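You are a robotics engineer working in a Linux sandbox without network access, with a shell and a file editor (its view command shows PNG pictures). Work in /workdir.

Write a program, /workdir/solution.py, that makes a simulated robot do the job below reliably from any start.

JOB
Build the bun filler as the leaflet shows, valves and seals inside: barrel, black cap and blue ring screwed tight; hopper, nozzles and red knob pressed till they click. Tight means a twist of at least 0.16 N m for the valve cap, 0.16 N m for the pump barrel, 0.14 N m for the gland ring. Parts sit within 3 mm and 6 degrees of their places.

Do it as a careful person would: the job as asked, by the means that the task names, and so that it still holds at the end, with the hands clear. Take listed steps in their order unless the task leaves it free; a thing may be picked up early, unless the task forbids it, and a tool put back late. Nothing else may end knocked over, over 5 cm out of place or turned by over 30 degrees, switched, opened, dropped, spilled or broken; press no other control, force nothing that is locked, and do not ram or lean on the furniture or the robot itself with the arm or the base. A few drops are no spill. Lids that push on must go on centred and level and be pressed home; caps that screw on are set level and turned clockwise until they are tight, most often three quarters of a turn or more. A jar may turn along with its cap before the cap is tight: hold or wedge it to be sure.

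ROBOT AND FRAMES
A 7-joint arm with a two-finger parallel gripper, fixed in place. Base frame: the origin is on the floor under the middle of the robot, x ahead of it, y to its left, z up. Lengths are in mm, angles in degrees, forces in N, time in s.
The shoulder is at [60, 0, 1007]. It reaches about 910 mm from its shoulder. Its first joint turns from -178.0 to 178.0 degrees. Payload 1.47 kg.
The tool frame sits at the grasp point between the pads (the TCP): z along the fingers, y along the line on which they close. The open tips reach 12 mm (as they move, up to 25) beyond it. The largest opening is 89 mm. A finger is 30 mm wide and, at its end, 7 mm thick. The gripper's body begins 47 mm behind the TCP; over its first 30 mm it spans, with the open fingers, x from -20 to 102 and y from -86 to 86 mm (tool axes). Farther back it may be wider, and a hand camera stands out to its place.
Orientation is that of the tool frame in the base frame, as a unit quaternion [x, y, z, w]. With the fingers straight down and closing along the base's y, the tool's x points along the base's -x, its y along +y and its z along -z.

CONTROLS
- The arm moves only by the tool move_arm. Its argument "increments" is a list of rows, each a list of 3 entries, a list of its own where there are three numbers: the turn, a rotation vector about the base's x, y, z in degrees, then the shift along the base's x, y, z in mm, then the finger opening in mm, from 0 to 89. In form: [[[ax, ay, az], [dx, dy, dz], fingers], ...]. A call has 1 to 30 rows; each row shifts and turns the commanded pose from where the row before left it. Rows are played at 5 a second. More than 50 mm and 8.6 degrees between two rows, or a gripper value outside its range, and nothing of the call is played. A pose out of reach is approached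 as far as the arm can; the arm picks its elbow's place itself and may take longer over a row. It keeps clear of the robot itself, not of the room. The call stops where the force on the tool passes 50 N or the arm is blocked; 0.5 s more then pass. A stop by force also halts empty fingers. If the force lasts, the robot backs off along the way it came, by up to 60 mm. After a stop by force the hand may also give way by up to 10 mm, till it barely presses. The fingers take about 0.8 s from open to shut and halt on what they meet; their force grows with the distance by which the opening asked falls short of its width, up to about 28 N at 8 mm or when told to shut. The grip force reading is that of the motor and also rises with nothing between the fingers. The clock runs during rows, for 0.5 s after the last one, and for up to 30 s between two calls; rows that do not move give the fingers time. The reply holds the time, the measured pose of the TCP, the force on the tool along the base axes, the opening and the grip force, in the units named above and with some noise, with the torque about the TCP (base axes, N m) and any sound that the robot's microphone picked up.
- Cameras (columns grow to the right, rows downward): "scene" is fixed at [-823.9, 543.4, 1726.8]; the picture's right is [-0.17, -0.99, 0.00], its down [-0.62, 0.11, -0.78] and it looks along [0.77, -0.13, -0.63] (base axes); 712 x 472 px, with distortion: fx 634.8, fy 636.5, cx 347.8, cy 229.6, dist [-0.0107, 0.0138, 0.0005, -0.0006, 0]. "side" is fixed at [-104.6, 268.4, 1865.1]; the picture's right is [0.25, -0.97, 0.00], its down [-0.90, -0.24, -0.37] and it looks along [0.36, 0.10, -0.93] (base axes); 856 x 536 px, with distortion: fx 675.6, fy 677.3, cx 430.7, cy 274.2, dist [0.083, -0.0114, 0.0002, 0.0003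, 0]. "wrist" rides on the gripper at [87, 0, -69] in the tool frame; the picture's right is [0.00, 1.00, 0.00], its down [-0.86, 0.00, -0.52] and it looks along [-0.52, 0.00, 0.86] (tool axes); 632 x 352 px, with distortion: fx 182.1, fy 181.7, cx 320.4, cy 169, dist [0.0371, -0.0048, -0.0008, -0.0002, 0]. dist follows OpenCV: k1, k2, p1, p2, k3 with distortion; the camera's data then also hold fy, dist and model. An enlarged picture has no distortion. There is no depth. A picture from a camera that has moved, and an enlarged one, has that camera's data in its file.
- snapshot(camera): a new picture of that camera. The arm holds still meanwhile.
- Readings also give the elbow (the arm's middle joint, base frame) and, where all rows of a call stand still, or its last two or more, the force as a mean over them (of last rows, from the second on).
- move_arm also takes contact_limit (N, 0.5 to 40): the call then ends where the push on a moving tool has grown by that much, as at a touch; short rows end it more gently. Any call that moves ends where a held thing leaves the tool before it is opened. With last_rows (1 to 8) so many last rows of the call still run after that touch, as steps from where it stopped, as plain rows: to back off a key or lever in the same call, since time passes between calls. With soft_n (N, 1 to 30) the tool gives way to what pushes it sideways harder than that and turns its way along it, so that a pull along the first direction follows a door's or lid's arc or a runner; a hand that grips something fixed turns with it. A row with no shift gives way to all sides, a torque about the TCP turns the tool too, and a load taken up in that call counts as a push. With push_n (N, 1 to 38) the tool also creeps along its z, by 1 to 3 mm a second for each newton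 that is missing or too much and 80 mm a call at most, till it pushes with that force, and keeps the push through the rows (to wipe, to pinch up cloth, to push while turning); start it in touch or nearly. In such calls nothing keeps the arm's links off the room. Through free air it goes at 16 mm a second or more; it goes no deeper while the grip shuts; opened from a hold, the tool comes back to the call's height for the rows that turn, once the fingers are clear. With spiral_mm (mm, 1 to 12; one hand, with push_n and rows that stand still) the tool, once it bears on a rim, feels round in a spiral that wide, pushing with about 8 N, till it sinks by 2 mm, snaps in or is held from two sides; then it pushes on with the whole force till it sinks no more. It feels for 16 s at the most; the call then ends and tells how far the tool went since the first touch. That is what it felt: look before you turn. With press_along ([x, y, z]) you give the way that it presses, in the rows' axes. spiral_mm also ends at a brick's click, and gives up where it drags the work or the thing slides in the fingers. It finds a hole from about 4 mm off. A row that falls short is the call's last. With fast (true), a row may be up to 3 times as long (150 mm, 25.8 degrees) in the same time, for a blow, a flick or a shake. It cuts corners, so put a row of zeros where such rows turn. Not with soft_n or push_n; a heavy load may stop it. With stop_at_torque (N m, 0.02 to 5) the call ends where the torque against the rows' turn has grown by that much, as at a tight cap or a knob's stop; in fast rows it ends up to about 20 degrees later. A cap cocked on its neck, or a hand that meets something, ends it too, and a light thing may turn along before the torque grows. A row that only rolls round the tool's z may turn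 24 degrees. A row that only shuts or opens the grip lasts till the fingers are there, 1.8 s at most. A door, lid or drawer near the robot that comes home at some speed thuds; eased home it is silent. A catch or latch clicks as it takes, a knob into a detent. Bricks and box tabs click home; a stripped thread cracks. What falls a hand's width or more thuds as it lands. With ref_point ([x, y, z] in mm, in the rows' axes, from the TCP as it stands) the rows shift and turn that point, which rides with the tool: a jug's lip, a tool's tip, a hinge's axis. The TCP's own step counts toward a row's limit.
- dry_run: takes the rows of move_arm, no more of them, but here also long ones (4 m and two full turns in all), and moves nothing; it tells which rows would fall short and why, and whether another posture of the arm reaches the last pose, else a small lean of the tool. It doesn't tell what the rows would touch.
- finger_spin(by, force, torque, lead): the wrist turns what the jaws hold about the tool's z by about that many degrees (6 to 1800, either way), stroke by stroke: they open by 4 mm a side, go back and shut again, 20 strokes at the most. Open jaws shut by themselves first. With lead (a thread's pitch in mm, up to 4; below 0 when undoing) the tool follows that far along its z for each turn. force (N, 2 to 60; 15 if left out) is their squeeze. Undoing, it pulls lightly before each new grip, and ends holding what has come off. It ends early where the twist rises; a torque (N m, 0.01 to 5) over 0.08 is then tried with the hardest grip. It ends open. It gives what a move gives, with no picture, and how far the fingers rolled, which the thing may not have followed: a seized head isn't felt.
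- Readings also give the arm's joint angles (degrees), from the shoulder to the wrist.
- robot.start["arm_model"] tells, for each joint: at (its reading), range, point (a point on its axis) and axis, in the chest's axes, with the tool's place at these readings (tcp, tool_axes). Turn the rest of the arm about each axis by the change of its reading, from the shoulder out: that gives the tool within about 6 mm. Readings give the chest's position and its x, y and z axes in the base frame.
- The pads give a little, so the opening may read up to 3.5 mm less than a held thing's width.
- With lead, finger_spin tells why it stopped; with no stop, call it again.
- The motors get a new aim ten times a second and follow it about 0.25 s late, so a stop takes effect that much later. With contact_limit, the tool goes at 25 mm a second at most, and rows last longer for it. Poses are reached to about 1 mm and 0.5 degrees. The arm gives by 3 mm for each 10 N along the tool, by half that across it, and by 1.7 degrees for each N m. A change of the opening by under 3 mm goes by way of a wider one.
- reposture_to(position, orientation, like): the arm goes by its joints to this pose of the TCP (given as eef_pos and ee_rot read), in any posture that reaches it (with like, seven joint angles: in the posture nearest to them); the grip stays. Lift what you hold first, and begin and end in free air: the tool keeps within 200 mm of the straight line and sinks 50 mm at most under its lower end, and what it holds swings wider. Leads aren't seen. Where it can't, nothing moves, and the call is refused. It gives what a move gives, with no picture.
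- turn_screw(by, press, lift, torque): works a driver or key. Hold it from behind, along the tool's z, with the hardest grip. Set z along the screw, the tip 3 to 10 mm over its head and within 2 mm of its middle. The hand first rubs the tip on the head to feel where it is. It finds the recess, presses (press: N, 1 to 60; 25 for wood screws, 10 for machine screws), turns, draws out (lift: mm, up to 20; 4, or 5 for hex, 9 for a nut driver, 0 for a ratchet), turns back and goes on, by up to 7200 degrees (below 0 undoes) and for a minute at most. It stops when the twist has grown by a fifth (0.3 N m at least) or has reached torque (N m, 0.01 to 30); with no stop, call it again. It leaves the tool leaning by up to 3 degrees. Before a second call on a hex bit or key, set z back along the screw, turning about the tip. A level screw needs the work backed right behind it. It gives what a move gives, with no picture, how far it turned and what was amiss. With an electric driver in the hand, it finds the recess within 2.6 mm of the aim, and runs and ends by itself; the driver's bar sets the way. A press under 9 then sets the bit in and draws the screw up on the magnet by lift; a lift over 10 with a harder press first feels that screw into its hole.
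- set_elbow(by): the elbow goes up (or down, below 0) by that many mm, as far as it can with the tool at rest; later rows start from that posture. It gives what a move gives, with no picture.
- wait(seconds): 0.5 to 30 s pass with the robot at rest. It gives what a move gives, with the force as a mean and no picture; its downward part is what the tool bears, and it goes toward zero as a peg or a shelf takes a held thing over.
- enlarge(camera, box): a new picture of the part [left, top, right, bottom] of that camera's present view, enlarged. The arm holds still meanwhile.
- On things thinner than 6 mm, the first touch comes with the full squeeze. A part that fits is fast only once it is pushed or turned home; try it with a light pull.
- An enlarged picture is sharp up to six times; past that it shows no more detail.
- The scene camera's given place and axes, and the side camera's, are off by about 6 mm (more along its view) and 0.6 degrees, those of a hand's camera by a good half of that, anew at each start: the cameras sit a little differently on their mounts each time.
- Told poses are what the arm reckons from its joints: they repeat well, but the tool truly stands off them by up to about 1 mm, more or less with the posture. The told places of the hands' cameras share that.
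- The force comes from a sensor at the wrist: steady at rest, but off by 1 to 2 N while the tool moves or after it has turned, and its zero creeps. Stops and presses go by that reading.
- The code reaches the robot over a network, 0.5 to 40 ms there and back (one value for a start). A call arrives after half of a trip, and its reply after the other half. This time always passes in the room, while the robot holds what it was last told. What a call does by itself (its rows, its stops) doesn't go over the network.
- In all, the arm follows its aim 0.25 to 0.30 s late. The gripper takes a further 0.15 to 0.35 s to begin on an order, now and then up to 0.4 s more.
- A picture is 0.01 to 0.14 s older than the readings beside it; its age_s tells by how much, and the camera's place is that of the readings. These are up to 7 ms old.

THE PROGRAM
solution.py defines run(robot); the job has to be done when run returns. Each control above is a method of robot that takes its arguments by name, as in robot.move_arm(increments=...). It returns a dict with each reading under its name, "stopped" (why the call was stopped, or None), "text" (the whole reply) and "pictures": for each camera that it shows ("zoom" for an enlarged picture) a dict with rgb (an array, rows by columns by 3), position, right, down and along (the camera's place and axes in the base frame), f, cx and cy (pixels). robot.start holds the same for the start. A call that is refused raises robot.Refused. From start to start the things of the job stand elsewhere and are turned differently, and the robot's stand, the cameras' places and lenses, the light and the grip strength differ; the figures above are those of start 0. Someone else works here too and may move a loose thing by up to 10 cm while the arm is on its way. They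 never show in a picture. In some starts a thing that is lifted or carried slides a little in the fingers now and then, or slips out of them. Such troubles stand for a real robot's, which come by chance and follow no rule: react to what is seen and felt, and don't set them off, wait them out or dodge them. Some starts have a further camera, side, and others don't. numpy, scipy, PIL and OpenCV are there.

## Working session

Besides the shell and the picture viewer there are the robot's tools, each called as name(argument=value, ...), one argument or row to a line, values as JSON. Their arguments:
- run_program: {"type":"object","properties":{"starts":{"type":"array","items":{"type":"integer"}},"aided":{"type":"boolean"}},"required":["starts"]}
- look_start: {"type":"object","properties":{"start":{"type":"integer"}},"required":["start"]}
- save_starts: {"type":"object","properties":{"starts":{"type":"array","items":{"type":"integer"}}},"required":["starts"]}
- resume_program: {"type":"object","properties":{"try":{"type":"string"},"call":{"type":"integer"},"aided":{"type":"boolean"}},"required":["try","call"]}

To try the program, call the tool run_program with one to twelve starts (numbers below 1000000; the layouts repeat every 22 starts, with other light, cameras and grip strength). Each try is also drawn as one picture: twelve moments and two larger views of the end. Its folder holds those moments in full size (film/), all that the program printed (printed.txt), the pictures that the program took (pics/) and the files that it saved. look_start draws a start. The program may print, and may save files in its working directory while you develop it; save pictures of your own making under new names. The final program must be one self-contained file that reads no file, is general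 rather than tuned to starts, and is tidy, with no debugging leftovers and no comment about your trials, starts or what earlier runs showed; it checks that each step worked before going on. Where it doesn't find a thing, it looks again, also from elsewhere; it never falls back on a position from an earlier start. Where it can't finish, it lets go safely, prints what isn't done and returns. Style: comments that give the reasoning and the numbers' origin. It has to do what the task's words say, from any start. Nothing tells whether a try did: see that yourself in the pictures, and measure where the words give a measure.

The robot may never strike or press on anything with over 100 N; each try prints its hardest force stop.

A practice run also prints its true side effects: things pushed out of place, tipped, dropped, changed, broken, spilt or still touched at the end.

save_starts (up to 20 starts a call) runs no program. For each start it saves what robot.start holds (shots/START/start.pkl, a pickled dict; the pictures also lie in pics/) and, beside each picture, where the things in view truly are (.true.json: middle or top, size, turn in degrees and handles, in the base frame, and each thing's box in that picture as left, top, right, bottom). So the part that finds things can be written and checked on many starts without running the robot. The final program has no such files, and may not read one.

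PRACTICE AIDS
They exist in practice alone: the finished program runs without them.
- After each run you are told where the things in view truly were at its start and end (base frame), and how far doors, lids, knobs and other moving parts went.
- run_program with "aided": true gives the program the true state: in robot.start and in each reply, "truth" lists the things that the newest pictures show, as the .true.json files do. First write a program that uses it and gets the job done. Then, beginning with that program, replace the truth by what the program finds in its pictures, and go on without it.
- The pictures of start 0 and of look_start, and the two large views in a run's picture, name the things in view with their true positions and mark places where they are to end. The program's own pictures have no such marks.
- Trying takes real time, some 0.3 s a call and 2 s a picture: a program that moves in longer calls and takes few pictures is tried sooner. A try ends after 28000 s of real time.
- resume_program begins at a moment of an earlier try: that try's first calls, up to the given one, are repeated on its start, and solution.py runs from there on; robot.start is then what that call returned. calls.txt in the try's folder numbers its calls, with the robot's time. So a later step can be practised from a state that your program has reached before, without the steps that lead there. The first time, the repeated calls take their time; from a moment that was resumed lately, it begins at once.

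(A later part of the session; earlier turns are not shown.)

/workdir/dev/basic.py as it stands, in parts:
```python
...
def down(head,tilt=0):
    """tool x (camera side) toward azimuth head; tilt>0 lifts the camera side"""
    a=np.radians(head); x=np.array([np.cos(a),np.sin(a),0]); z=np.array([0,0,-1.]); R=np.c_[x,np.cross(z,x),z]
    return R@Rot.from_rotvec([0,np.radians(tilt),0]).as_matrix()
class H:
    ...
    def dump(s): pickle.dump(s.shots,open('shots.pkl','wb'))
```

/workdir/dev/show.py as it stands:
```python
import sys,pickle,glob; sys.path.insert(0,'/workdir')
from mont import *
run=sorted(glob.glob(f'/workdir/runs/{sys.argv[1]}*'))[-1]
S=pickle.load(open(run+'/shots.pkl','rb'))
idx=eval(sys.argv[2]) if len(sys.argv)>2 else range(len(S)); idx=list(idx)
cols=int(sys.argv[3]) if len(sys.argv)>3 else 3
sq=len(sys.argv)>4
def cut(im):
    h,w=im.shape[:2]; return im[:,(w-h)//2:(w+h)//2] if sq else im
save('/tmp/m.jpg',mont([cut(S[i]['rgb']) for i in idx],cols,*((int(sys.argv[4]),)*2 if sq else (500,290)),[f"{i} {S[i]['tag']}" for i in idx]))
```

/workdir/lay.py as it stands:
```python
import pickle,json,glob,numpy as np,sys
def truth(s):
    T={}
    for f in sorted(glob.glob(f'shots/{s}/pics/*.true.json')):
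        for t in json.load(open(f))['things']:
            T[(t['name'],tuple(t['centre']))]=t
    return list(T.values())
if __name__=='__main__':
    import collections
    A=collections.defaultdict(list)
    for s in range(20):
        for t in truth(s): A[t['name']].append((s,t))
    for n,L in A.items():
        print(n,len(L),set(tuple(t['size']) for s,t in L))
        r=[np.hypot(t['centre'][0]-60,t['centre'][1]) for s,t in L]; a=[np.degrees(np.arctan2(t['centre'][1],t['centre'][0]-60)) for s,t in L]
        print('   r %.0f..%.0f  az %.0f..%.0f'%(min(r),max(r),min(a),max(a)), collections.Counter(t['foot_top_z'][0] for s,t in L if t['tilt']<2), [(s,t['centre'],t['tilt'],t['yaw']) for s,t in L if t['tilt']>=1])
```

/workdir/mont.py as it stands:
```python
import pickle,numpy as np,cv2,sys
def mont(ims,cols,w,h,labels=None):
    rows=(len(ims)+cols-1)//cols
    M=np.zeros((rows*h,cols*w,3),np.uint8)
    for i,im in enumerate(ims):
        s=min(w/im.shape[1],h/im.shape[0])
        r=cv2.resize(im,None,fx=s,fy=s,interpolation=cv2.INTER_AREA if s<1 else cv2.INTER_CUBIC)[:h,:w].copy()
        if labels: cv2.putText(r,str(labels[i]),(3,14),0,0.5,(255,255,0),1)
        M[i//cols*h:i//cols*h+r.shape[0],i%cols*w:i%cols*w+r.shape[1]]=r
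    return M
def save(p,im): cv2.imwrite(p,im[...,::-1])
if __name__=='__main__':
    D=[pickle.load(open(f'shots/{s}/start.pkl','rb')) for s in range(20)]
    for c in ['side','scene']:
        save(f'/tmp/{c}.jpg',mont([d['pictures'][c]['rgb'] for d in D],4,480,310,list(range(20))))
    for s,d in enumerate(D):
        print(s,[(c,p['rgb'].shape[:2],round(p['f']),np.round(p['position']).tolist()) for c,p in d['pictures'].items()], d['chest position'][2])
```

View /tmp/m1.jpg

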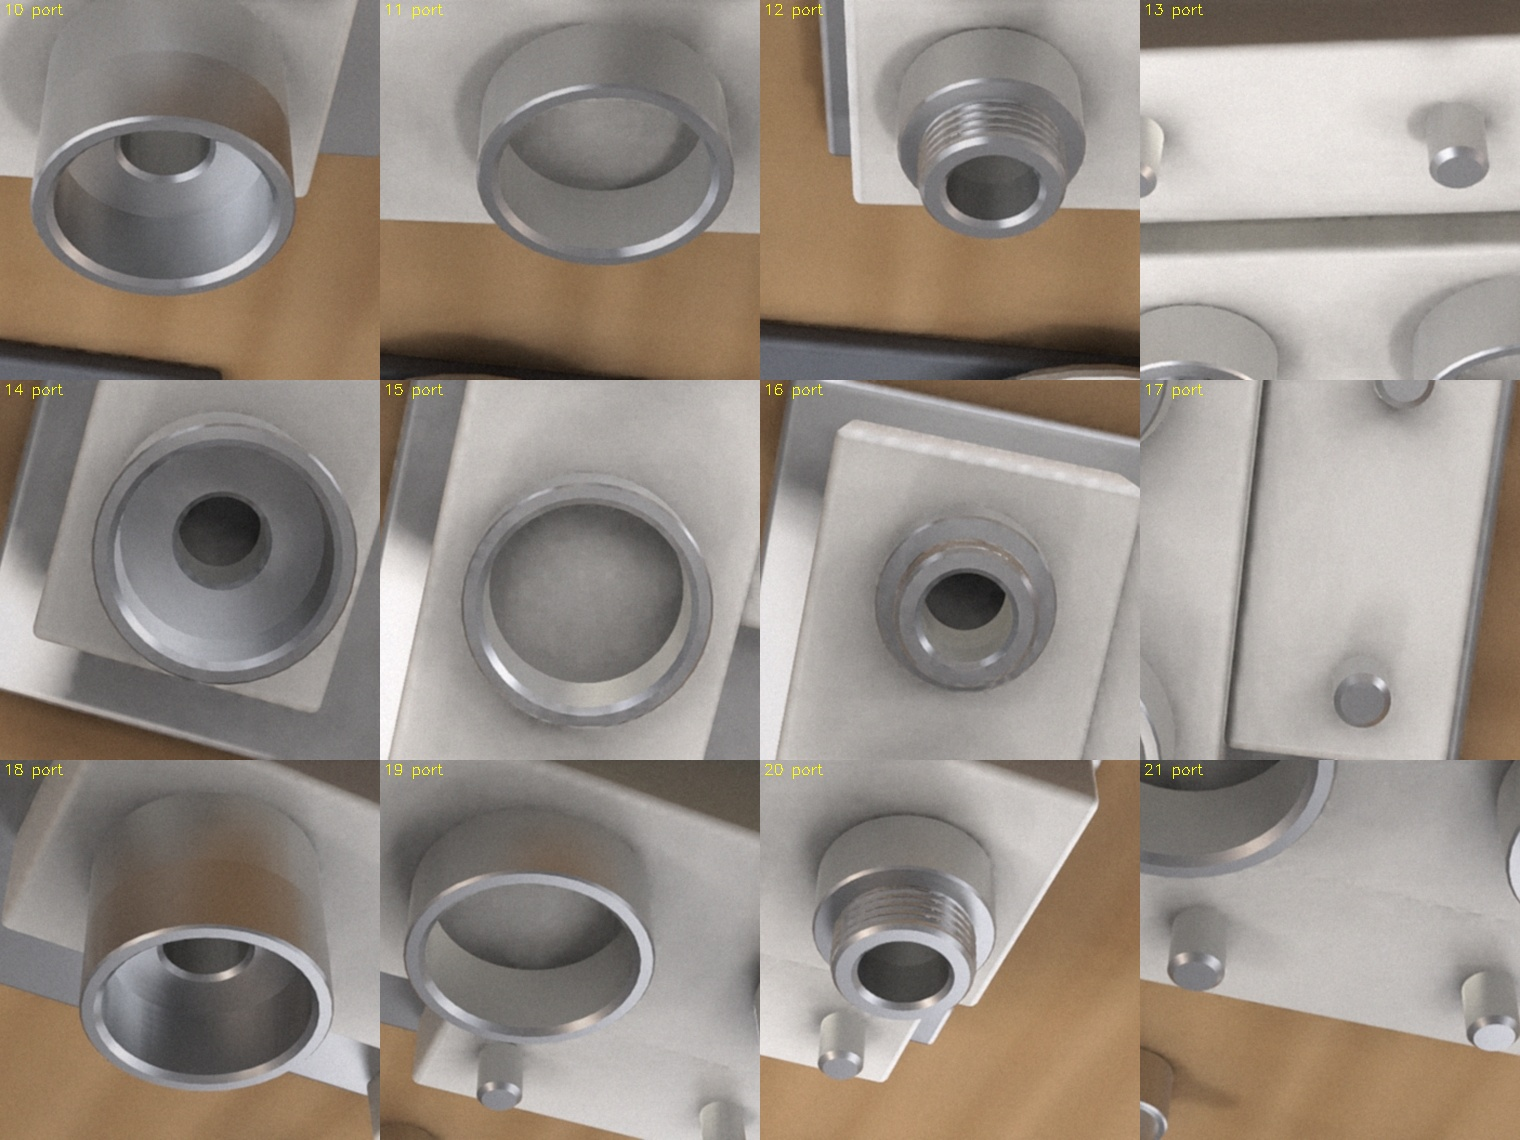

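```bash
cd /workdir; python3 dev/show.py 004 "[22,23,25,26,27,29,30,33,38,41,46,49,50,53,54,57,58,61,63,65,66,67,68,69]" 6 300
```

```text
(no output)
```

View /tmp/m.jpg

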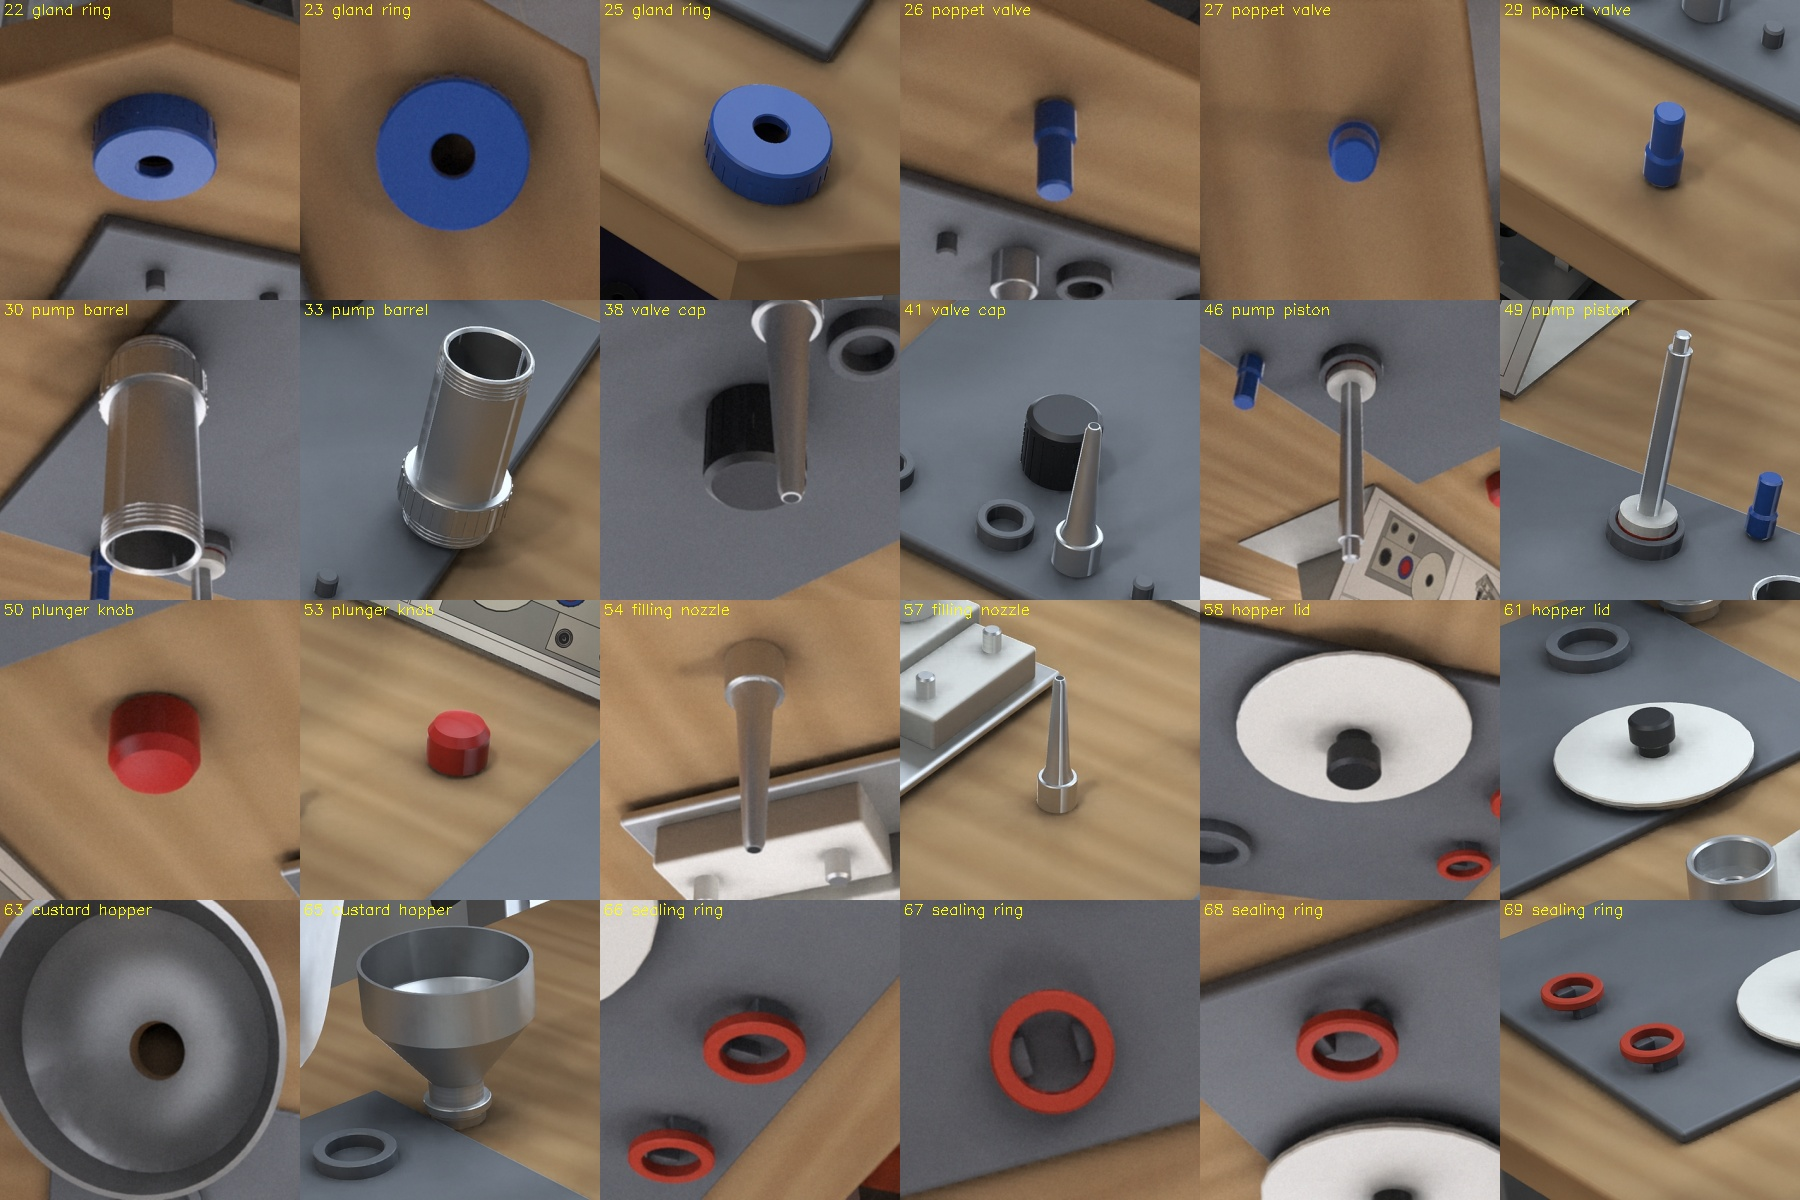

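```bash
cd /workdir
cat > dev/tri.py <<'E'
import pickle,numpy as np
S=pickle.load(open('/workdir/runs/004_start2/shots.pkl','rb'))
def ray(i,u,v):
    s=S[i]; h,w=s['rgb'].shape[:2]; u=u*h/380+(w-h)//2; v=v*h/380
    d=s['along']+s['right']*(u-s['cx'])/s['f']+s['down']*(v-s['cy'])/s['f']; return s['position'],d/np.linalg.norm(d)
a=np.radians(48); Rb=np.array([[np.cos(a),-np.sin(a),0],[np.sin(a),np.cos(a),0],[0,0,1]]); c=np.array([312,417,740.])
def tri(*L):
    A=0;b=0
    for l in L:
        o,d=ray(*l); M=np.eye(3)-np.outer(d,d); A=A+M; b=b+M@o
    return np.round(Rb.T@(np.linalg.solve(A,b)-c),1)
def onz(i,u,v,z):
    o,d=ray(i,u,v); return np.round(Rb.T@(o+d*(740+z-o[2])/d[2]-c),1)
print(tri((10,163,206),(14,224,180),(18,207,246)),tri((10,165,147),(14,222,160),(18,206,190)))
print(tri((11,225,174),(15,207,226),(19,149,197)),tri((11,224,115),(15,205,207),(19,148,140)))
print(tri((12,232,188),(16,206,236),(20,143,212)),tri((12,232,147),(16,205,222),(20,144,173)))
print(tri((13,318,170),(17,222,320),(21,355,277)),tri((13,318,170),(17,222,320)), tri((21,56,214),(17,262,2)),tri((19,118,338),(17,262,2)))
print(tri((12,95,202),(16,78,52)),tri((20,335,42),(16,375,112)))
for i in (0,1,2): print(S[i]['f'],S[i]['cx'],S[i]['cy'],S[i]['rgb'].shape,S[i]['text'])
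D=[]
for s in S:
    if s['cam']=='wrist':
        C=np.c_[s['right'],s['down'],s['along']]; D.append(np.r_[s['R'].T@(s['position']-s['p']),(s['R'].T@C).ravel()])
D=np.array(D); print(D.mean(0).round(4),D.std(0).round(4))
W=[s for s in S if s['cam']=='wrist']
A=np.vstack([np.c_[np.c_[s['right'],s['down'],s['along']],np.eye(3)] for s in W]); b=np.concatenate([s['position']-s['p'] for s in W])
x=np.linalg.lstsq(A,b,rcond=None)[0]; print(x,(A@x-b).std(), D.mean(0)[3:].reshape(3,3)@x[:3])
E
python3 dev/tri.py; python3 dev/show.py 004 "[0,3,6,8]" 2
```

```text
[-67.2  17.2  70. ] [-66.9  17.1  56.6]
[19.4 17.2 52.1] [19.3 17.1 37.8]
[85.8 17.  60.7] [85.7 16.9 51.2]
[ 51.1 -32.3  53. ] [ 34.1 -36.4  41.3] [ 61.  -41.7  31.1] [ 62.9 -46.5  24.7]
[109.9  45.2  37.5] [118.8  -4.2  -9.2]
519.3 315.3 175.9 (351, 632, 3) 2.85 times; it has an f, cx and cy of its own
516.3 316.6 176.7 (351, 632, 3) 2.84 times; it has an f, cx and cy of its own
516.9 316.9 176.0 (351, 632, 3) 2.84 times; it has an f, cx and cy of its own
[ 8.67690e+01 -2.52000e-02 -6.95515e+01 -8.00000e-04 -8.55800e-01
 -5.17400e-01  1.00000e+00 -7.00000e-04 -4.00000e-04 -1.00000e-04
 -5.17400e-01  8.55800e-01] [0.6668 0.6217 0.2647 0.001  0.0008 0.0014 0.     0.0012 0.0013 0.0015
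 0.0014 0.0008]
[-8.64690801e-02 -3.83987472e+01 -1.04077941e+02  7.65273750e-01
 -1.19770110e-01  4.63918553e-01] 0.16364255682518414 [ 8.67065009e+01 -2.24920680e-02 -6.92011238e+01]
```

View /tmp/m.jpg

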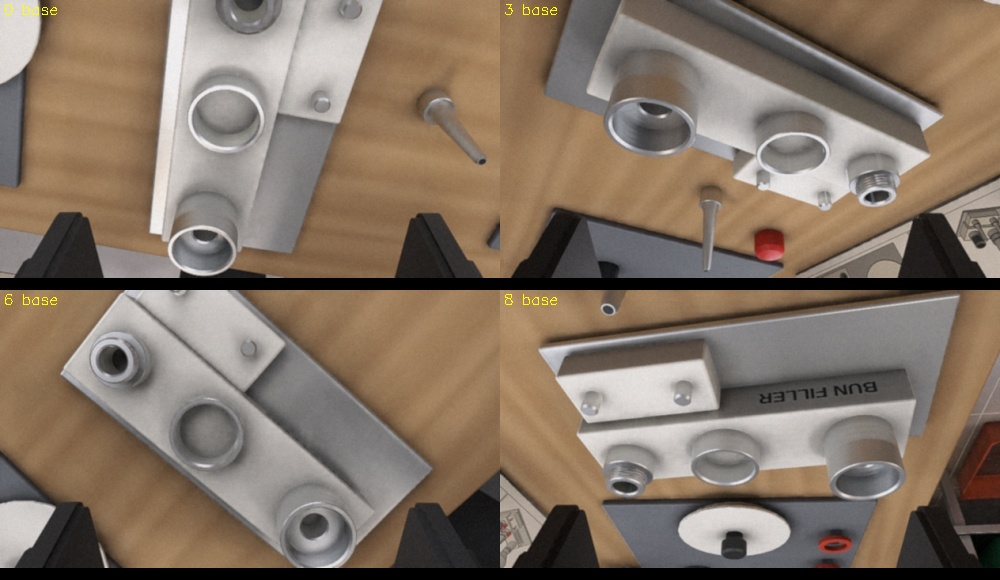

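```bash
cd /workdir; cat > dev/tri2.py <<'E'
exec(open('/workdir/dev/tri.py').read().split('print(tri')[0].replace("u=u*h/380+(w-h)//2; v=v*h/380","u=u*632/500;v=v*632/500"))
print('spig',tri((8,184,108),(6,248,59),(3,263,184),(0,322,103)),tri((8,89,118),(3,325,204),(0,352,8)))
print('low',tri((8,214,78),(6,286,52),(0,338,123)),tri((8,219,119),(6,246,102)),onz(8,56,84,28))
print('main',tri((8,96,187),(6,62,84),(3,429,156)),tri((8,413,109),(3,86,96)),tri((8,405,177),(3,112,22)),tri((8,79,145),(6,122,6)))
print('plate',tri((8,459,5),(6,432,179),(3,45,95)),onz(8,39,57,3),onz(3,441,115,3))
E
python3 dev/tri2.py
```

```text
spig [ 32. -36.  39.] [ 87.  -36.5  38.6]
low [ 15.7 -51.6  32. ] [ 16.3 -15.4  31.6] [100.4 -55.1  28. ]
main [112.4  42.6  34.7] [-94.4 -13.1  38.3] [-96.1  46.1  45.1] [106.5 -11.2  36.3]
plate [-116.8  -57.2   10.8] [118.4 -56.2   3. ] [120.7  53.6   3. ]
```

```bash
cd /workdir; mkdir -p src; cat > src/a_head.py <<'E'
"""Builds the bun filler."""

import cv2
import numpy as np
from scipy import ndimage
from scipy.spatial import cKDTree
from scipy.spatial.transform import Rotation

# ----------------------------------------------------------------------------------------
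# Geometry. Lengths are mm, angles degrees, poses 4 x 4 matrices.
# ----------------------------------------------------------------------------------------

UP = np.array([0.0, 0.0, 1.0])
norm = np.linalg.norm


def unit(v):
    v = np.asarray(v, float)
    return v / np.maximum(norm(v, axis=-1, keepdims=True), 1e-12)


def wrap(angle):
    return (angle + 180.0) % 360.0 - 180.0


def level(azimuth):
    """The horizontal unit vector of that azimuth."""
    return np.array([np.cos(np.radians(azimuth)), np.sin(np.radians(azimuth)), 0.0])


def azimuth_of(v):
    return float(np.degrees(np.arctan2(v[1], v[0])))


def angle_between(a, b):
    return float(np.degrees(np.arccos(np.clip(unit(a) @ unit(b), -1, 1))))


def turn(vector):
    """Rotation matrix of a rotation vector."""
    return cv2.Rodrigues(np.radians(np.asarray(vector, float)))[0]


def turn_vector(matrix):
    return Rotation.from_matrix(matrix[:3, :3]).as_rotvec(degrees=True)


def swing(a, b):
    """The least rotation that takes direction a to direction b."""
    return turn(unit(np.cross(a, b)) * angle_between(a, b))


def pose(position=(0, 0, 0), rotation=None):
    result = np.eye(4)
    result[:3, 3] = position
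    if rotation is not None:
        result[:3, :3] = rotation
    return result


def inverse(frame):
    return pose(-frame[:3, :3].T @ frame[:3, 3], frame[:3, :3].T)


def apply(frame, points):
    return np.asarray(points, float) @ frame[:3, :3].T + frame[:3, 3]


def shifted(frame, shift):
    return pose(frame[:3, 3] + shift, frame[:3, :3])


def turned_about(point, rotation):
    """The motion that turns things about a point."""
    return pose(point - rotation @ point, rotation)


class Lathe:
    """A solid of revolution about an upright axis, given by its section as (radius, height)."""

    def __init__(self, section, at=(0, 0)):
        self.section = np.array(section, float)
        self.at = np.array([at[0], at[1], 0.0])

    def lines(self, eye, spacing):
        """Points and tangents of its circular edges and of its outline as seen from the eye."""
        eye = eye - self.at
        points, tangents = [], []
        for r, z in self.section[self.section[:, 0] > 0]:
            a = np.linspace(0, 2 * np.pi, max(8, int(2 * np.pi * r / spacing)), endpoint=False)
            points.append(np.stack([r * np.cos(a), r * np.sin(a), np.full(len(a), z)], 1))
            tangents.append(np.stack([-np.sin(a), np.cos(a), 0 * a], 1))
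        for (r0, z0), (r1, z1) in zip(self.section, np.roll(self.section, -1, 0)):
            if z1 - z0 < 2:
                continue
            # A cone's outline runs where its tangent plane passes through the eye.
            cosine = (r0 + (r1 - r0) * (eye[2] - z0) / (z1 - z0)) / max(norm(eye[:2]), 1e-6)
            if abs(cosine) >= 1:
                continue
            count = max(1, int((z1 - z0) / spacing))
            s = (np.arange(count)[:, None] + 0.5) / count
            for side in (-1, 1):
                out = level(azimuth_of(eye) + side * np.degrees(np.arccos(cosine)))
                start, end = r0 * out + z0 * UP, r1 * out + z1 * UP
                points.append(start + s * (end - start))
                tangents.append(np.tile(unit(end - start), (count, 1)))
        return np.vstack(points) + self.at, np.vstack(tangents)

    def hides(self, points, rays):
        """Whether the solid lies across each ray (unit length, from a point toward the eye)."""
        p = (points - self.at)[:, None, :]
        d = rays[:, None, :]
        (r0, z0), (r1, z1) = self.section.T, np.roll(self.section, -1, 0).T
        dr, dz = r1 - r0, np.where(z1 == z0, 1e-3, z1 - z0)
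        # Each piece of the section sweeps the cone r dz = r0 dz + dr (z - z0).
        m, n = r0 * dz + dr * (p[..., 2] - z0), dr * d[..., 2]
        a = dz ** 2 * (d[..., :2] ** 2).sum(-1) - n * n + 1e-15
        b = dz ** 2 * (p[..., :2] * d[..., :2]).sum(-1) - m * n
        c = dz ** 2 * (p[..., :2] ** 2).sum(-1) - m * m
        square = b * b - a * c
        hidden = np.zeros(len(points), bool)
        for sign in (-1, 1):
            t = (-b + sign * np.sqrt(np.maximum(square, 0))) / a
            s = (p[..., 2] + t * d[..., 2] - z0) / dz
            hidden |= ((square > 0) & (t > 0.3) & (s >= 0) & (s <= 1)).any(1)
        return hidden

    def skin(self, spacing):
        """Points all over its surface."""
        points = []
        for a, b in zip(self.section, np.roll(self.section, -1, 0)):
            for r, z in np.linspace(a, b, int(norm(b - a) / spacing) + 1, endpoint=False):
                t = np.linspace(0, 2 * np.pi, int(2 * np.pi * r / spacing) + 1, endpoint=False)
                points.append(np.stack([r * np.cos(t), r * np.sin(t), np.full(len(t), z)], 1))
        return np.vstack(points) + self.at


class Box:
    """A block between two corners; it answers the same questions as a Lathe."""

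    def __init__(self, low, high):
        self.low, self.high = np.minimum(low, high) * 1.0, np.maximum(low, high) * 1.0

    def lines(self, eye, spacing):
        points, tangents = [], []
        size = self.high - self.low
        for k in range(3):
            count = max(1, int(size[k] / spacing))
            s = (np.arange(count) + 0.5) / count
            for i, j in ((0, 0), (0, 1), (1, 0), (1, 1)):
                points.append(self.low + size * np.roll(np.stack([s, 0 * s + i, 0 * s + j], 1), k, 1))
                tangents.append(np.tile(np.eye(3)[k], (count, 1)))
        return np.vstack(points), np.vstack(tangents)

    def hides(self, points, rays):
        rays = np.where(np.abs(rays) < 1e-9, 1e-9, rays)
        a, b = (self.low - points) / rays, (self.high - points) / rays
        return np.maximum(a, b).min(1) - np.maximum(np.minimum(a, b).max(1), 0) > 0.3

    def skin(self, spacing):
        axes = [np.linspace(a, b, int((b - a) / spacing) + 2) for a, b in zip(self.low, self.high)]
        grid = np.stack(np.meshgrid(*axes), -1).reshape(-1, 3)
        return grid[((grid == self.low) | (grid == self.high)).any(1)]

    def distance(self, points):
        """Distance of points from the block, below 0 inside."""
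        d = np.maximum(self.low - points, points - self.high)
        return norm(np.maximum(d, 0), axis=1) + np.minimum(d.max(1), 0)


def hidden_by(solids, points, eye):
    rays = unit(eye - points)
    hidden = np.zeros(len(points), bool)
    for solid in solids:
        hidden |= solid.hides(points, rays)
    return hidden


def visible_lines(solids, eye, spacing):
    """The edges of a shape (a list of solids) that the eye sees, all in the shape's frame."""
    points, tangents = map(np.vstack, zip(*(solid.lines(eye, spacing) for solid in solids)))
    seen = ~hidden_by(solids, points, eye)
    return points[seen], tangents[seen]
E
cat > dev/geo.py <<'E'
import sys,pickle,glob; sys.path[:0]=['/workdir','/workdir/src']
from a_head import *
from mont import mont,save
class Pic:
    def __init__(s,z):
        s.z=z; s.rgb=z['rgb']; s.f,s.c=z['f'],np.array([z['cx'],z['cy']]); s.wrist=z['cam']=='wrist'
        s.told=pose(z['position'],Rotation.from_matrix(np.c_[z['right'],z['down'],z['along']]).as_matrix()); s.cam=s.told
        s.im=cv2.GaussianBlur(s.rgb.astype(np.float32),(0,0),0.8)
    def px(s,q): return q[:,:2]/q[:,2:]*s.f+s.c
def measure(pic,solids,M,L,spacing):
    P,T=visible_lines(solids,inverse(M)[:3,3],spacing)
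    uv=pic.px(apply(M,P)); t=unit(pic.px(apply(M,P+.1*T))-uv); n=t[:,::-1]*[1,-1]
    h,w=pic.rgb.shape[:2]; ok=(uv[:,0]>L)&(uv[:,1]>L)&(uv[:,0]<w-L)&(uv[:,1]<h-L)
    P,uv,t,n=P[ok],uv[ok],t[ok],n[ok]
    if not len(P): return None
    o=np.arange(-L-2,L+3.)
    I=0
    for k in (-2,0,2):
        g=(uv[:,None]+o[None,:,None]*n[:,None]+k*t[:,None]).astype(np.float32); I=I+cv2.remap(pic.im,g,None,cv2.INTER_LINEAR,borderMode=cv2.BORDER_REPLICATE)/3
    G=norm(I[:,2:]-I[:,:-2],axis=2); a,b,c=G[:,:-2],G[:,1:-1],G[:,2:]
    pk=(b>a)&(b>=c); pos=o[2:-2]+np.where(pk,.5*(a-c)/np.minimum(a-2*b+c,-1e-6),0)
    return P,uv,n,pos,np.where(pk,b*b/(b*b+18**2),0)
def fit(items,x,prior,sched=((14,6),(8,3),(5,1.5),(4,1.2)),spacing=2):
    """items: (pic, solids, f(x)->model-to-camera)"""
    x=np.array(x,float); x0=x.copy(); W=np.diag(1/np.array(prior,float)**2)
    for L,sig in sched:
        Ms=[measure(p,s,f(x),L,spacing) for p,s,f in items]
        for it in range(5):
            A=W.copy(); b=W@(x0-x); sc=[]
            for (p,s,f),m in zip(items,Ms):
                if m is None: sc.append(0); continue
                P,uv,n,pos,S=m
                dd=lambda x:((p.px(apply(f(x),P))-uv)*n).sum(1)
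                d=dd(x); J=np.stack([(dd(x+.01*e)-d)/.01 for e in np.eye(len(x))],1)
                v=S*np.exp(-.5*((pos-d[:,None])/sig)**2); k=v.argmax(1); i=np.arange(len(k)); w=v[i,k]; r=pos[i,k]-d
                sc.append(w.mean()); w=w/sig**2/10
                A+=J.T@(J*w[:,None]); b+=J.T@(w*r)
            x=x+np.linalg.solve(A,b)
    return x,np.array(sc)
def draw(pic,solids,M,k=2,spacing=1.5):
    im=cv2.resize(pic.rgb,None,fx=k,fy=k,interpolation=cv2.INTER_CUBIC)
    P,T=visible_lines(solids,inverse(M)[:3,3],spacing)
    for u,v in (pic.px(apply(M,P))+.5)*k-.5:
        if 0<=u<im.shape[1]-1 and 0<=v<im.shape[0]-1: im[int(v):int(v)+2,int(u):int(u)+2]=(0,255,0)
    return im
def score(pic,solids,M,sig=1.2,spacing=1.5):
    m=measure(pic,solids,M,5,spacing)
    return 0 if m is None else (m[4]*np.exp(-.5*(m[3]/sig)**2)).max(1).mean()
def load(run): return [Pic(z) for z in pickle.load(open(sorted(glob.glob(f'/workdir/runs/{run}*'))[-1]+'/shots.pkl','rb'))]
def six(x): return pose(x[:3],turn(x[3:6]))
def descend(D,f,keys,steps=(1,.4,.15),rng=2):
    for st in steps:
        for k in keys:
            v0=D[k]; sc=[]
            for j in range(-rng,rng+1): D[k]=v0+j*st; sc.append(f(D))
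            D[k]=round(v0+(int(np.argmax(sc))-rng)*st,2)
    return D
def sq(im):
    h,w=im.shape[:2]; return im[:,(w-h)//2:(w+h)//2]
E
cat > dev/fitbase.py <<'E'
from geo import *
S=load('004')[:22]
D=dict(py=17,hx=-67,bx=19.5,vx=86,top=40,hr=23,hi=19.8,hf=58,vr=8.5,br=22.5,bi=19.8,bt=54,v1=16,v1z=53,v2=12.5,vt=63,s1=32,s2=87,sy=-36,st=41,sr=5,lt=31,lx0=16,lx1=103,ly=-52,mx0=-95,mx1=110,my0=-13,my1=46,pt=6,px0=-120,px1=120,py0=-61,py1=61)
def base(D):
    d=type('D',(),D)
    return [Box((d.px0,d.py0,0),(d.px1,d.py1,d.pt)),Box((d.mx0,d.my0,d.pt),(d.mx1,d.my1,d.top)),Box((d.lx0,d.ly,d.pt),(d.lx1,d.my0,d.lt)),
     Lathe([(d.hr,d.top),(d.hr,72),(d.hi,72),(d.hi-1.3,70.7),(d.hi-1.3,d.hf),(d.vr,d.hf),(d.vr-.7,d.hf-.7),(d.vr-.7,d.top)],(d.hx,d.py)),
     Lathe([(d.br,d.top),(d.br,d.bt),(d.bi,d.bt),(d.bi-1.3,d.bt-1.3),(d.bi-1.3,d.top)],(d.bx,d.py)),
     Lathe([(d.v1,d.top),(d.v1,d.v1z),(d.v2,d.v1z),(d.v2,d.vt-1.2),(d.v2-1.2,d.vt),(d.vr,d.vt),(d.vr-.7,d.vt-.7),(d.vr-.7,d.top)],(d.vx,d.py))]+[Lathe([(0,d.lt),(d.sr,d.lt),(d.sr,d.st-1.2),(d.sr-1.2,d.st),(0,d.st)],(x,d.sy)) for x in (d.s1,d.s2)]
B=lambda x:pose([x[0],x[1],740],turn([0,0,x[2]]))
x=np.r_[312,417,48,np.zeros(6)]
for it in range(3):
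    sol=base(D)
    items=[(p,sol,lambda x,p=p:inverse(p.told@six(x[3:9]))@B(x)) for p in S]
    x,sc=fit(items[:10],x,[5,5,2,5,5,5,1,1,1]) if it==0 else (x,0)
    x,sc=fit(items,x,[5,5,2,5,5,5,1,1,1]); print(x.round(2),sc.round(2))
    Ms=[]
    for p,s,f in items:
        e,_=fit([(p,sol,lambda e:f(x)@pose(B(x)[:3,:3].T@e))],[0,0,0],[.5]*3,((5,2),(4,1.2))); Ms.append(f(x)@pose(B(x)[:3,:3].T@e))
        if it==2: print(e.round(2),_.round(2),end=';')
    descend(D,lambda D:sum(score(p,base(D),M,1.5 if it==0 else 1,3) for p,M in list(zip(S,Ms))[(1 if it==0 else 0)::2 if it<2 else 1]),list(D),((1.2,),(.5,),(.15,))[it],3 if it==0 else 2); print(D,flush=True)
pickle.dump((x,D),open('/tmp/cal004.pkl','wb'))
save('/tmp/m.jpg',mont([draw(S[i],base(D),Ms[i],2,2) for i in (3,8,10,20)],2,900,500))
E
cd dev; export OMP_NUM_THREADS=1; time python3 fitbase.py
```

```text
[ 3.1190e+02  4.1633e+02  4.8270e+01  1.8000e-01  2.8000e+00 -8.5400e+00
  5.2000e-01  5.0000e-02 -3.9000e-01] [0.44 0.45 0.33 0.32 0.34 0.48 0.42 0.34 0.34 0.41 0.21 0.18 0.32 0.16
 0.26 0.22 0.23 0.19 0.18 0.22 0.26 0.22]
{'py': 17.0, 'hx': -67.0, 'bx': 19.5, 'vx': 86.0, 'top': 40.0, 'hr': 21.8, 'hi': 21.0, 'hf': 55.6, 'vr': 8.5, 'br': 21.3, 'bi': 19.8, 'bt': 55.2, 'v1': 16.0, 'v1z': 53.0, 'v2': 12.5, 'vt': 63.0, 's1': 33.2, 's2': 89.4, 'sy': -37.2, 'st': 43.4, 'sr': 5.0, 'lt': 32.2, 'lx0': 18.4, 'lx1': 104.2, 'ly': -54.4, 'mx0': -98.6, 'mx1': 110.0, 'my0': -13.0, 'my1': 46.0, 'pt': 7.2, 'px0': -121.2, 'px1': 120.0, 'py0': -59.8, 'py1': 59.8}
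[ 3.1180e+02  4.1662e+02  4.8000e+01 -4.1000e-01  1.3100e+00 -9.1600e+00
  1.3000e-01  1.8000e-01 -2.2000e-01] [0.53 0.56 0.46 0.38 0.43 0.5  0.47 0.46 0.39 0.54 0.24 0.26 0.27 0.18
 0.33 0.36 0.25 0.33 0.19 0.3  0.34 0.24]
{'py': 17.0, 'hx': -67.0, 'bx': 19.5, 'vx': 86.0, 'top': 39.0, 'hr': 21.8, 'hi': 21.5, 'hf': 55.6, 'vr': 8.5, 'br': 21.8, 'bi': 19.8, 'bt': 55.7, 'v1': 16.0, 'v1z': 53.5, 'v2': 12.5, 'vt': 63.0, 's1': 33.2, 's2': 89.9, 'sy': -36.7, 'st': 43.9, 'sr': 5.0, 'lt': 31.2, 'lx0': 17.9, 'lx1': 105.2, 'ly': -54.4, 'mx0': -98.6, 'mx1': 111.0, 'my0': -13.0, 'my1': 46.5, 'pt': 8.2, 'px0': -121.2, 'px1': 119.0, 'py0': -60.8, 'py1': 59.3}
[ 3.1163e+02  4.1663e+02  4.8010e+01 -5.7000e-01  2.0000e+00 -9.2000e+00
  2.9000e-01  2.1000e-01 -3.0000e-01] [0.57 0.59 0.55 0.41 0.5  0.54 0.48 0.48 0.45 0.51 0.29 0.44 0.27 0.34
 0.45 0.45 0.42 0.24 0.18 0.39 0.44 0.28]
[0.22 0.49 0.62] [0.6];[ 0.2  -0.13  0.18] [0.61];[-0.02  0.07 -0.26] [0.56];[-0.31  0.3  -0.6 ] [0.49];[ 0.21  0.19 -0.07] [0.51];[-0.12 -0.53  0.16] [0.56];[-0.53 -0.01  0.33] [0.54];[ 0.31 -0.07 -0.17] [0.51];[ 0.43 -0.31 -0.28] [0.48];[-0.27  0.03 -0.38] [0.51];[ 0.19  0.44 -0.07] [0.36];[-0.06  0.24 -0.27] [0.46];[ 0.2  -0.28 -0.17] [0.36];[ 0.6  -0.45  0.02] [0.37];[ 0.05 -0.09  0.3 ] [0.49];[-0.22 -0.08  0.32] [0.51];[-0.13 -0.2   0.13] [0.47];[-0.02 -0.58  0.07] [0.43];[ 0.4   0.58 -0.03] [0.29];[ 0.27  0.1  -0.38] [0.43];[-0.    0.13  0.22] [0.47];[-0.07 -0.05 -0.52] [0.48];{'py': 17.0, 'hx': -67.0, 'bx': 19.5, 'vx': 86.0, 'top': 38.85, 'hr': 21.65, 'hi': 21.35, 'hf': 55.9, 'vr': 8.65, 'br': 21.65, 'bi': 19.65, 'bt': 55.7, 'v1': 16.0, 'v1z': 53.5, 'v2': 12.65, 'vt': 63.3, 's1': 33.5, 's2': 89.75, 'sy': -36.7, 'st': 43.75, 'sr': 5.0, 'lt': 30.9, 'lx0': 17.75, 'lx1': 105.35, 'ly': -54.55, 'mx0': -98.6, 'mx1':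 111.3, 'my0': -13.0, 'my1': 46.5, 'pt': 8.5, 'px0': -121.2, 'px1': 119.0, 'py0': -60.8, 'py1': 59.3}
real	1m6.525s
user	1m5.172s
sys	0m0.493s
```

View /tmp/m.jpg

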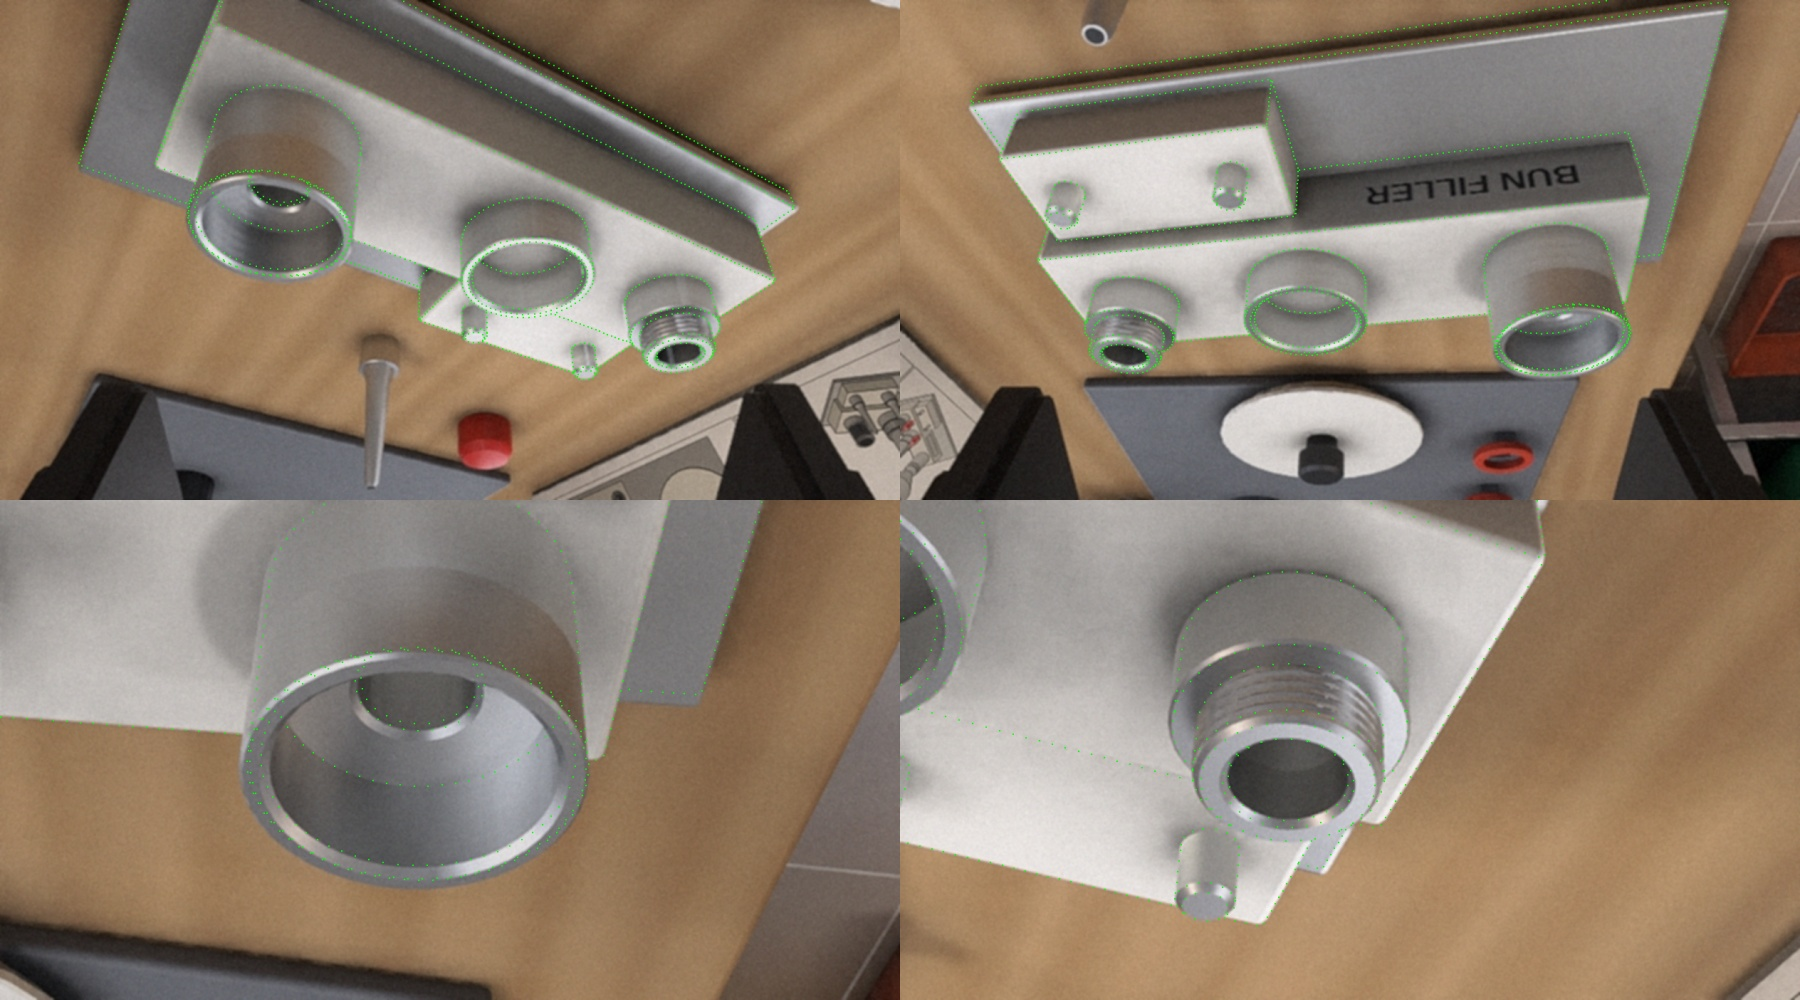

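```bash
cd /workdir/dev; export OMP_NUM_THREADS=1; python3 - <<'E'
s=open('fitbase.py').read()
a=s.index('D=dict'); b=s.index('def base')
s=s[:a]+"D=dict(py=17,hx=-66.7,bx=19.5,vx=85.7,top=37,ht=72,hr=22,hi=19.6,hf=56,vr=8.6,br=21.8,bi=19.6,bt=53.7,v1=16,v1z=51.5,v2=12.6,vt=62,s1=33.5,s2=89.7,sy=-36.7,st=41.5,sr=4.8,lt=29.5,lx0=17.7,lx1=105.4,ly=-54,mx0=-98.6,mx1=111.3,my0=-13,my1=46.5,pt=6,px0=-120.5,px1=119.5,py0=-61,py1=60.5)\n"+s[b:]
s=s.replace(',72)',',d.ht)').replace('70.7','d.ht-1.3').replace('x[1],740]','x[1],740+x[9]]').replace('x=np.r_[312,417,48,np.zeros(6)]','x=np.r_[311.7,416.6,48,-.5,2,-7,.3,.2,-.3,0,0]').replace('1,1,1]','1,1,1,5,1]')
s=s.replace('inverse(p.told@six(x[3:9]))@B(x)','np.diag([1,1,1+x[10]/100,1])@inverse(p.told@six(x[3:9]))@B(x)').replace('((1.2,),(.5,),(.15,))','((.4,),(.25,),(.12,))').replace('1.5 if it==0 else 1,3','1,3').replace('(1 if it==0 else 0)::2 if it<2 else 1',':').replace('3 if it==0 else 2); print(D,flush=True)','2)\nprint(D)').replace('print(x.round(2),sc.round(2))','print(x.round(2).tolist(),sc.mean())')
open('fitbase.py','w').write(s)
E
time python3 fitbase.py
```

```text
[311.87, 416.78, 47.83, -0.44, 0.09, -5.49, 0.12, 0.16, -0.12, -0.53, 0.72] 0.45611094789557394
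[311.88, 416.78, 47.9, -0.48, 0.17, -5.82, 0.11, 0.17, -0.19, -0.34, 0.65] 0.480265552160347
[311.86, 416.78, 47.9, -0.55, 0.12, -6.07, 0.09, 0.19, -0.2, -0.28, 0.54] 0.4948164790516556
[0.11 0.2  0.22] [0.64];[-0.2   0.14  0.19] [0.66];[ 0.14 -0.25 -0.27] [0.6];[ 0.29 -0.04 -0.36] [0.53];[ 0.01 -0.08  0.11] [0.51];[ 0.11  0.03 -0.07] [0.61];[-0.16 -0.07  0.02] [0.53];[ 0.17 -0.06 -0.07] [0.52];[ 0.25 -0.36  0.12] [0.58];[ 0.11 -0.01  0.18] [0.52];[0.12 0.25 0.13] [0.52];[-0.23  0.13  0.12] [0.46];[ 0.07 -0.06  0.06] [0.49];[-0.11 -0.02 -0.16] [0.46];[ 0.16 -0.03 -0.45] [0.63];[-0.18  0.06 -0.24] [0.58];[-0.23 -0.21 -0.35] [0.49];[-0.08 -0.21  0.25] [0.46];[-0.03  0.25  0.07] [0.42];[ 0.23  0.01 -0.09] [0.48];[ 0.12 -0.01  0.24] [0.55];[-0.14 -0.17 -0.2 ] [0.53];{'py': 17.0, 'hx': -66.7, 'bx': 19.5, 'vx': 85.7, 'top': 37.0, 'ht': 72.0, 'hr': 21.88, 'hi': 19.6, 'hf': 56.0, 'vr': 8.87, 'br': 21.55, 'bi': 19.6, 'bt': 53.95, 'v1': 16.12, 'v1z': 52.02, 'v2': 12.72, 'vt': 61.6, 's1': 33.62, 's2': 89.7, 'sy': -36.82, 'st': 42.02, 'sr': 4.93, 'lt': 29.25, 'lx0': 17.82, 'lx1': 105.28, 'ly': -54.49, 'mx0': -98.72, 'mx1': 111.3, 'my0': -12.88, 'my1': 46.9, 'pt': 5.97, 'px0': -121.67, 'px1': 119.38, 'py0': -61.12, 'py1': 59.73}
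real	1m28.448s
user	1m27.447s
sys	0m0.439s
```

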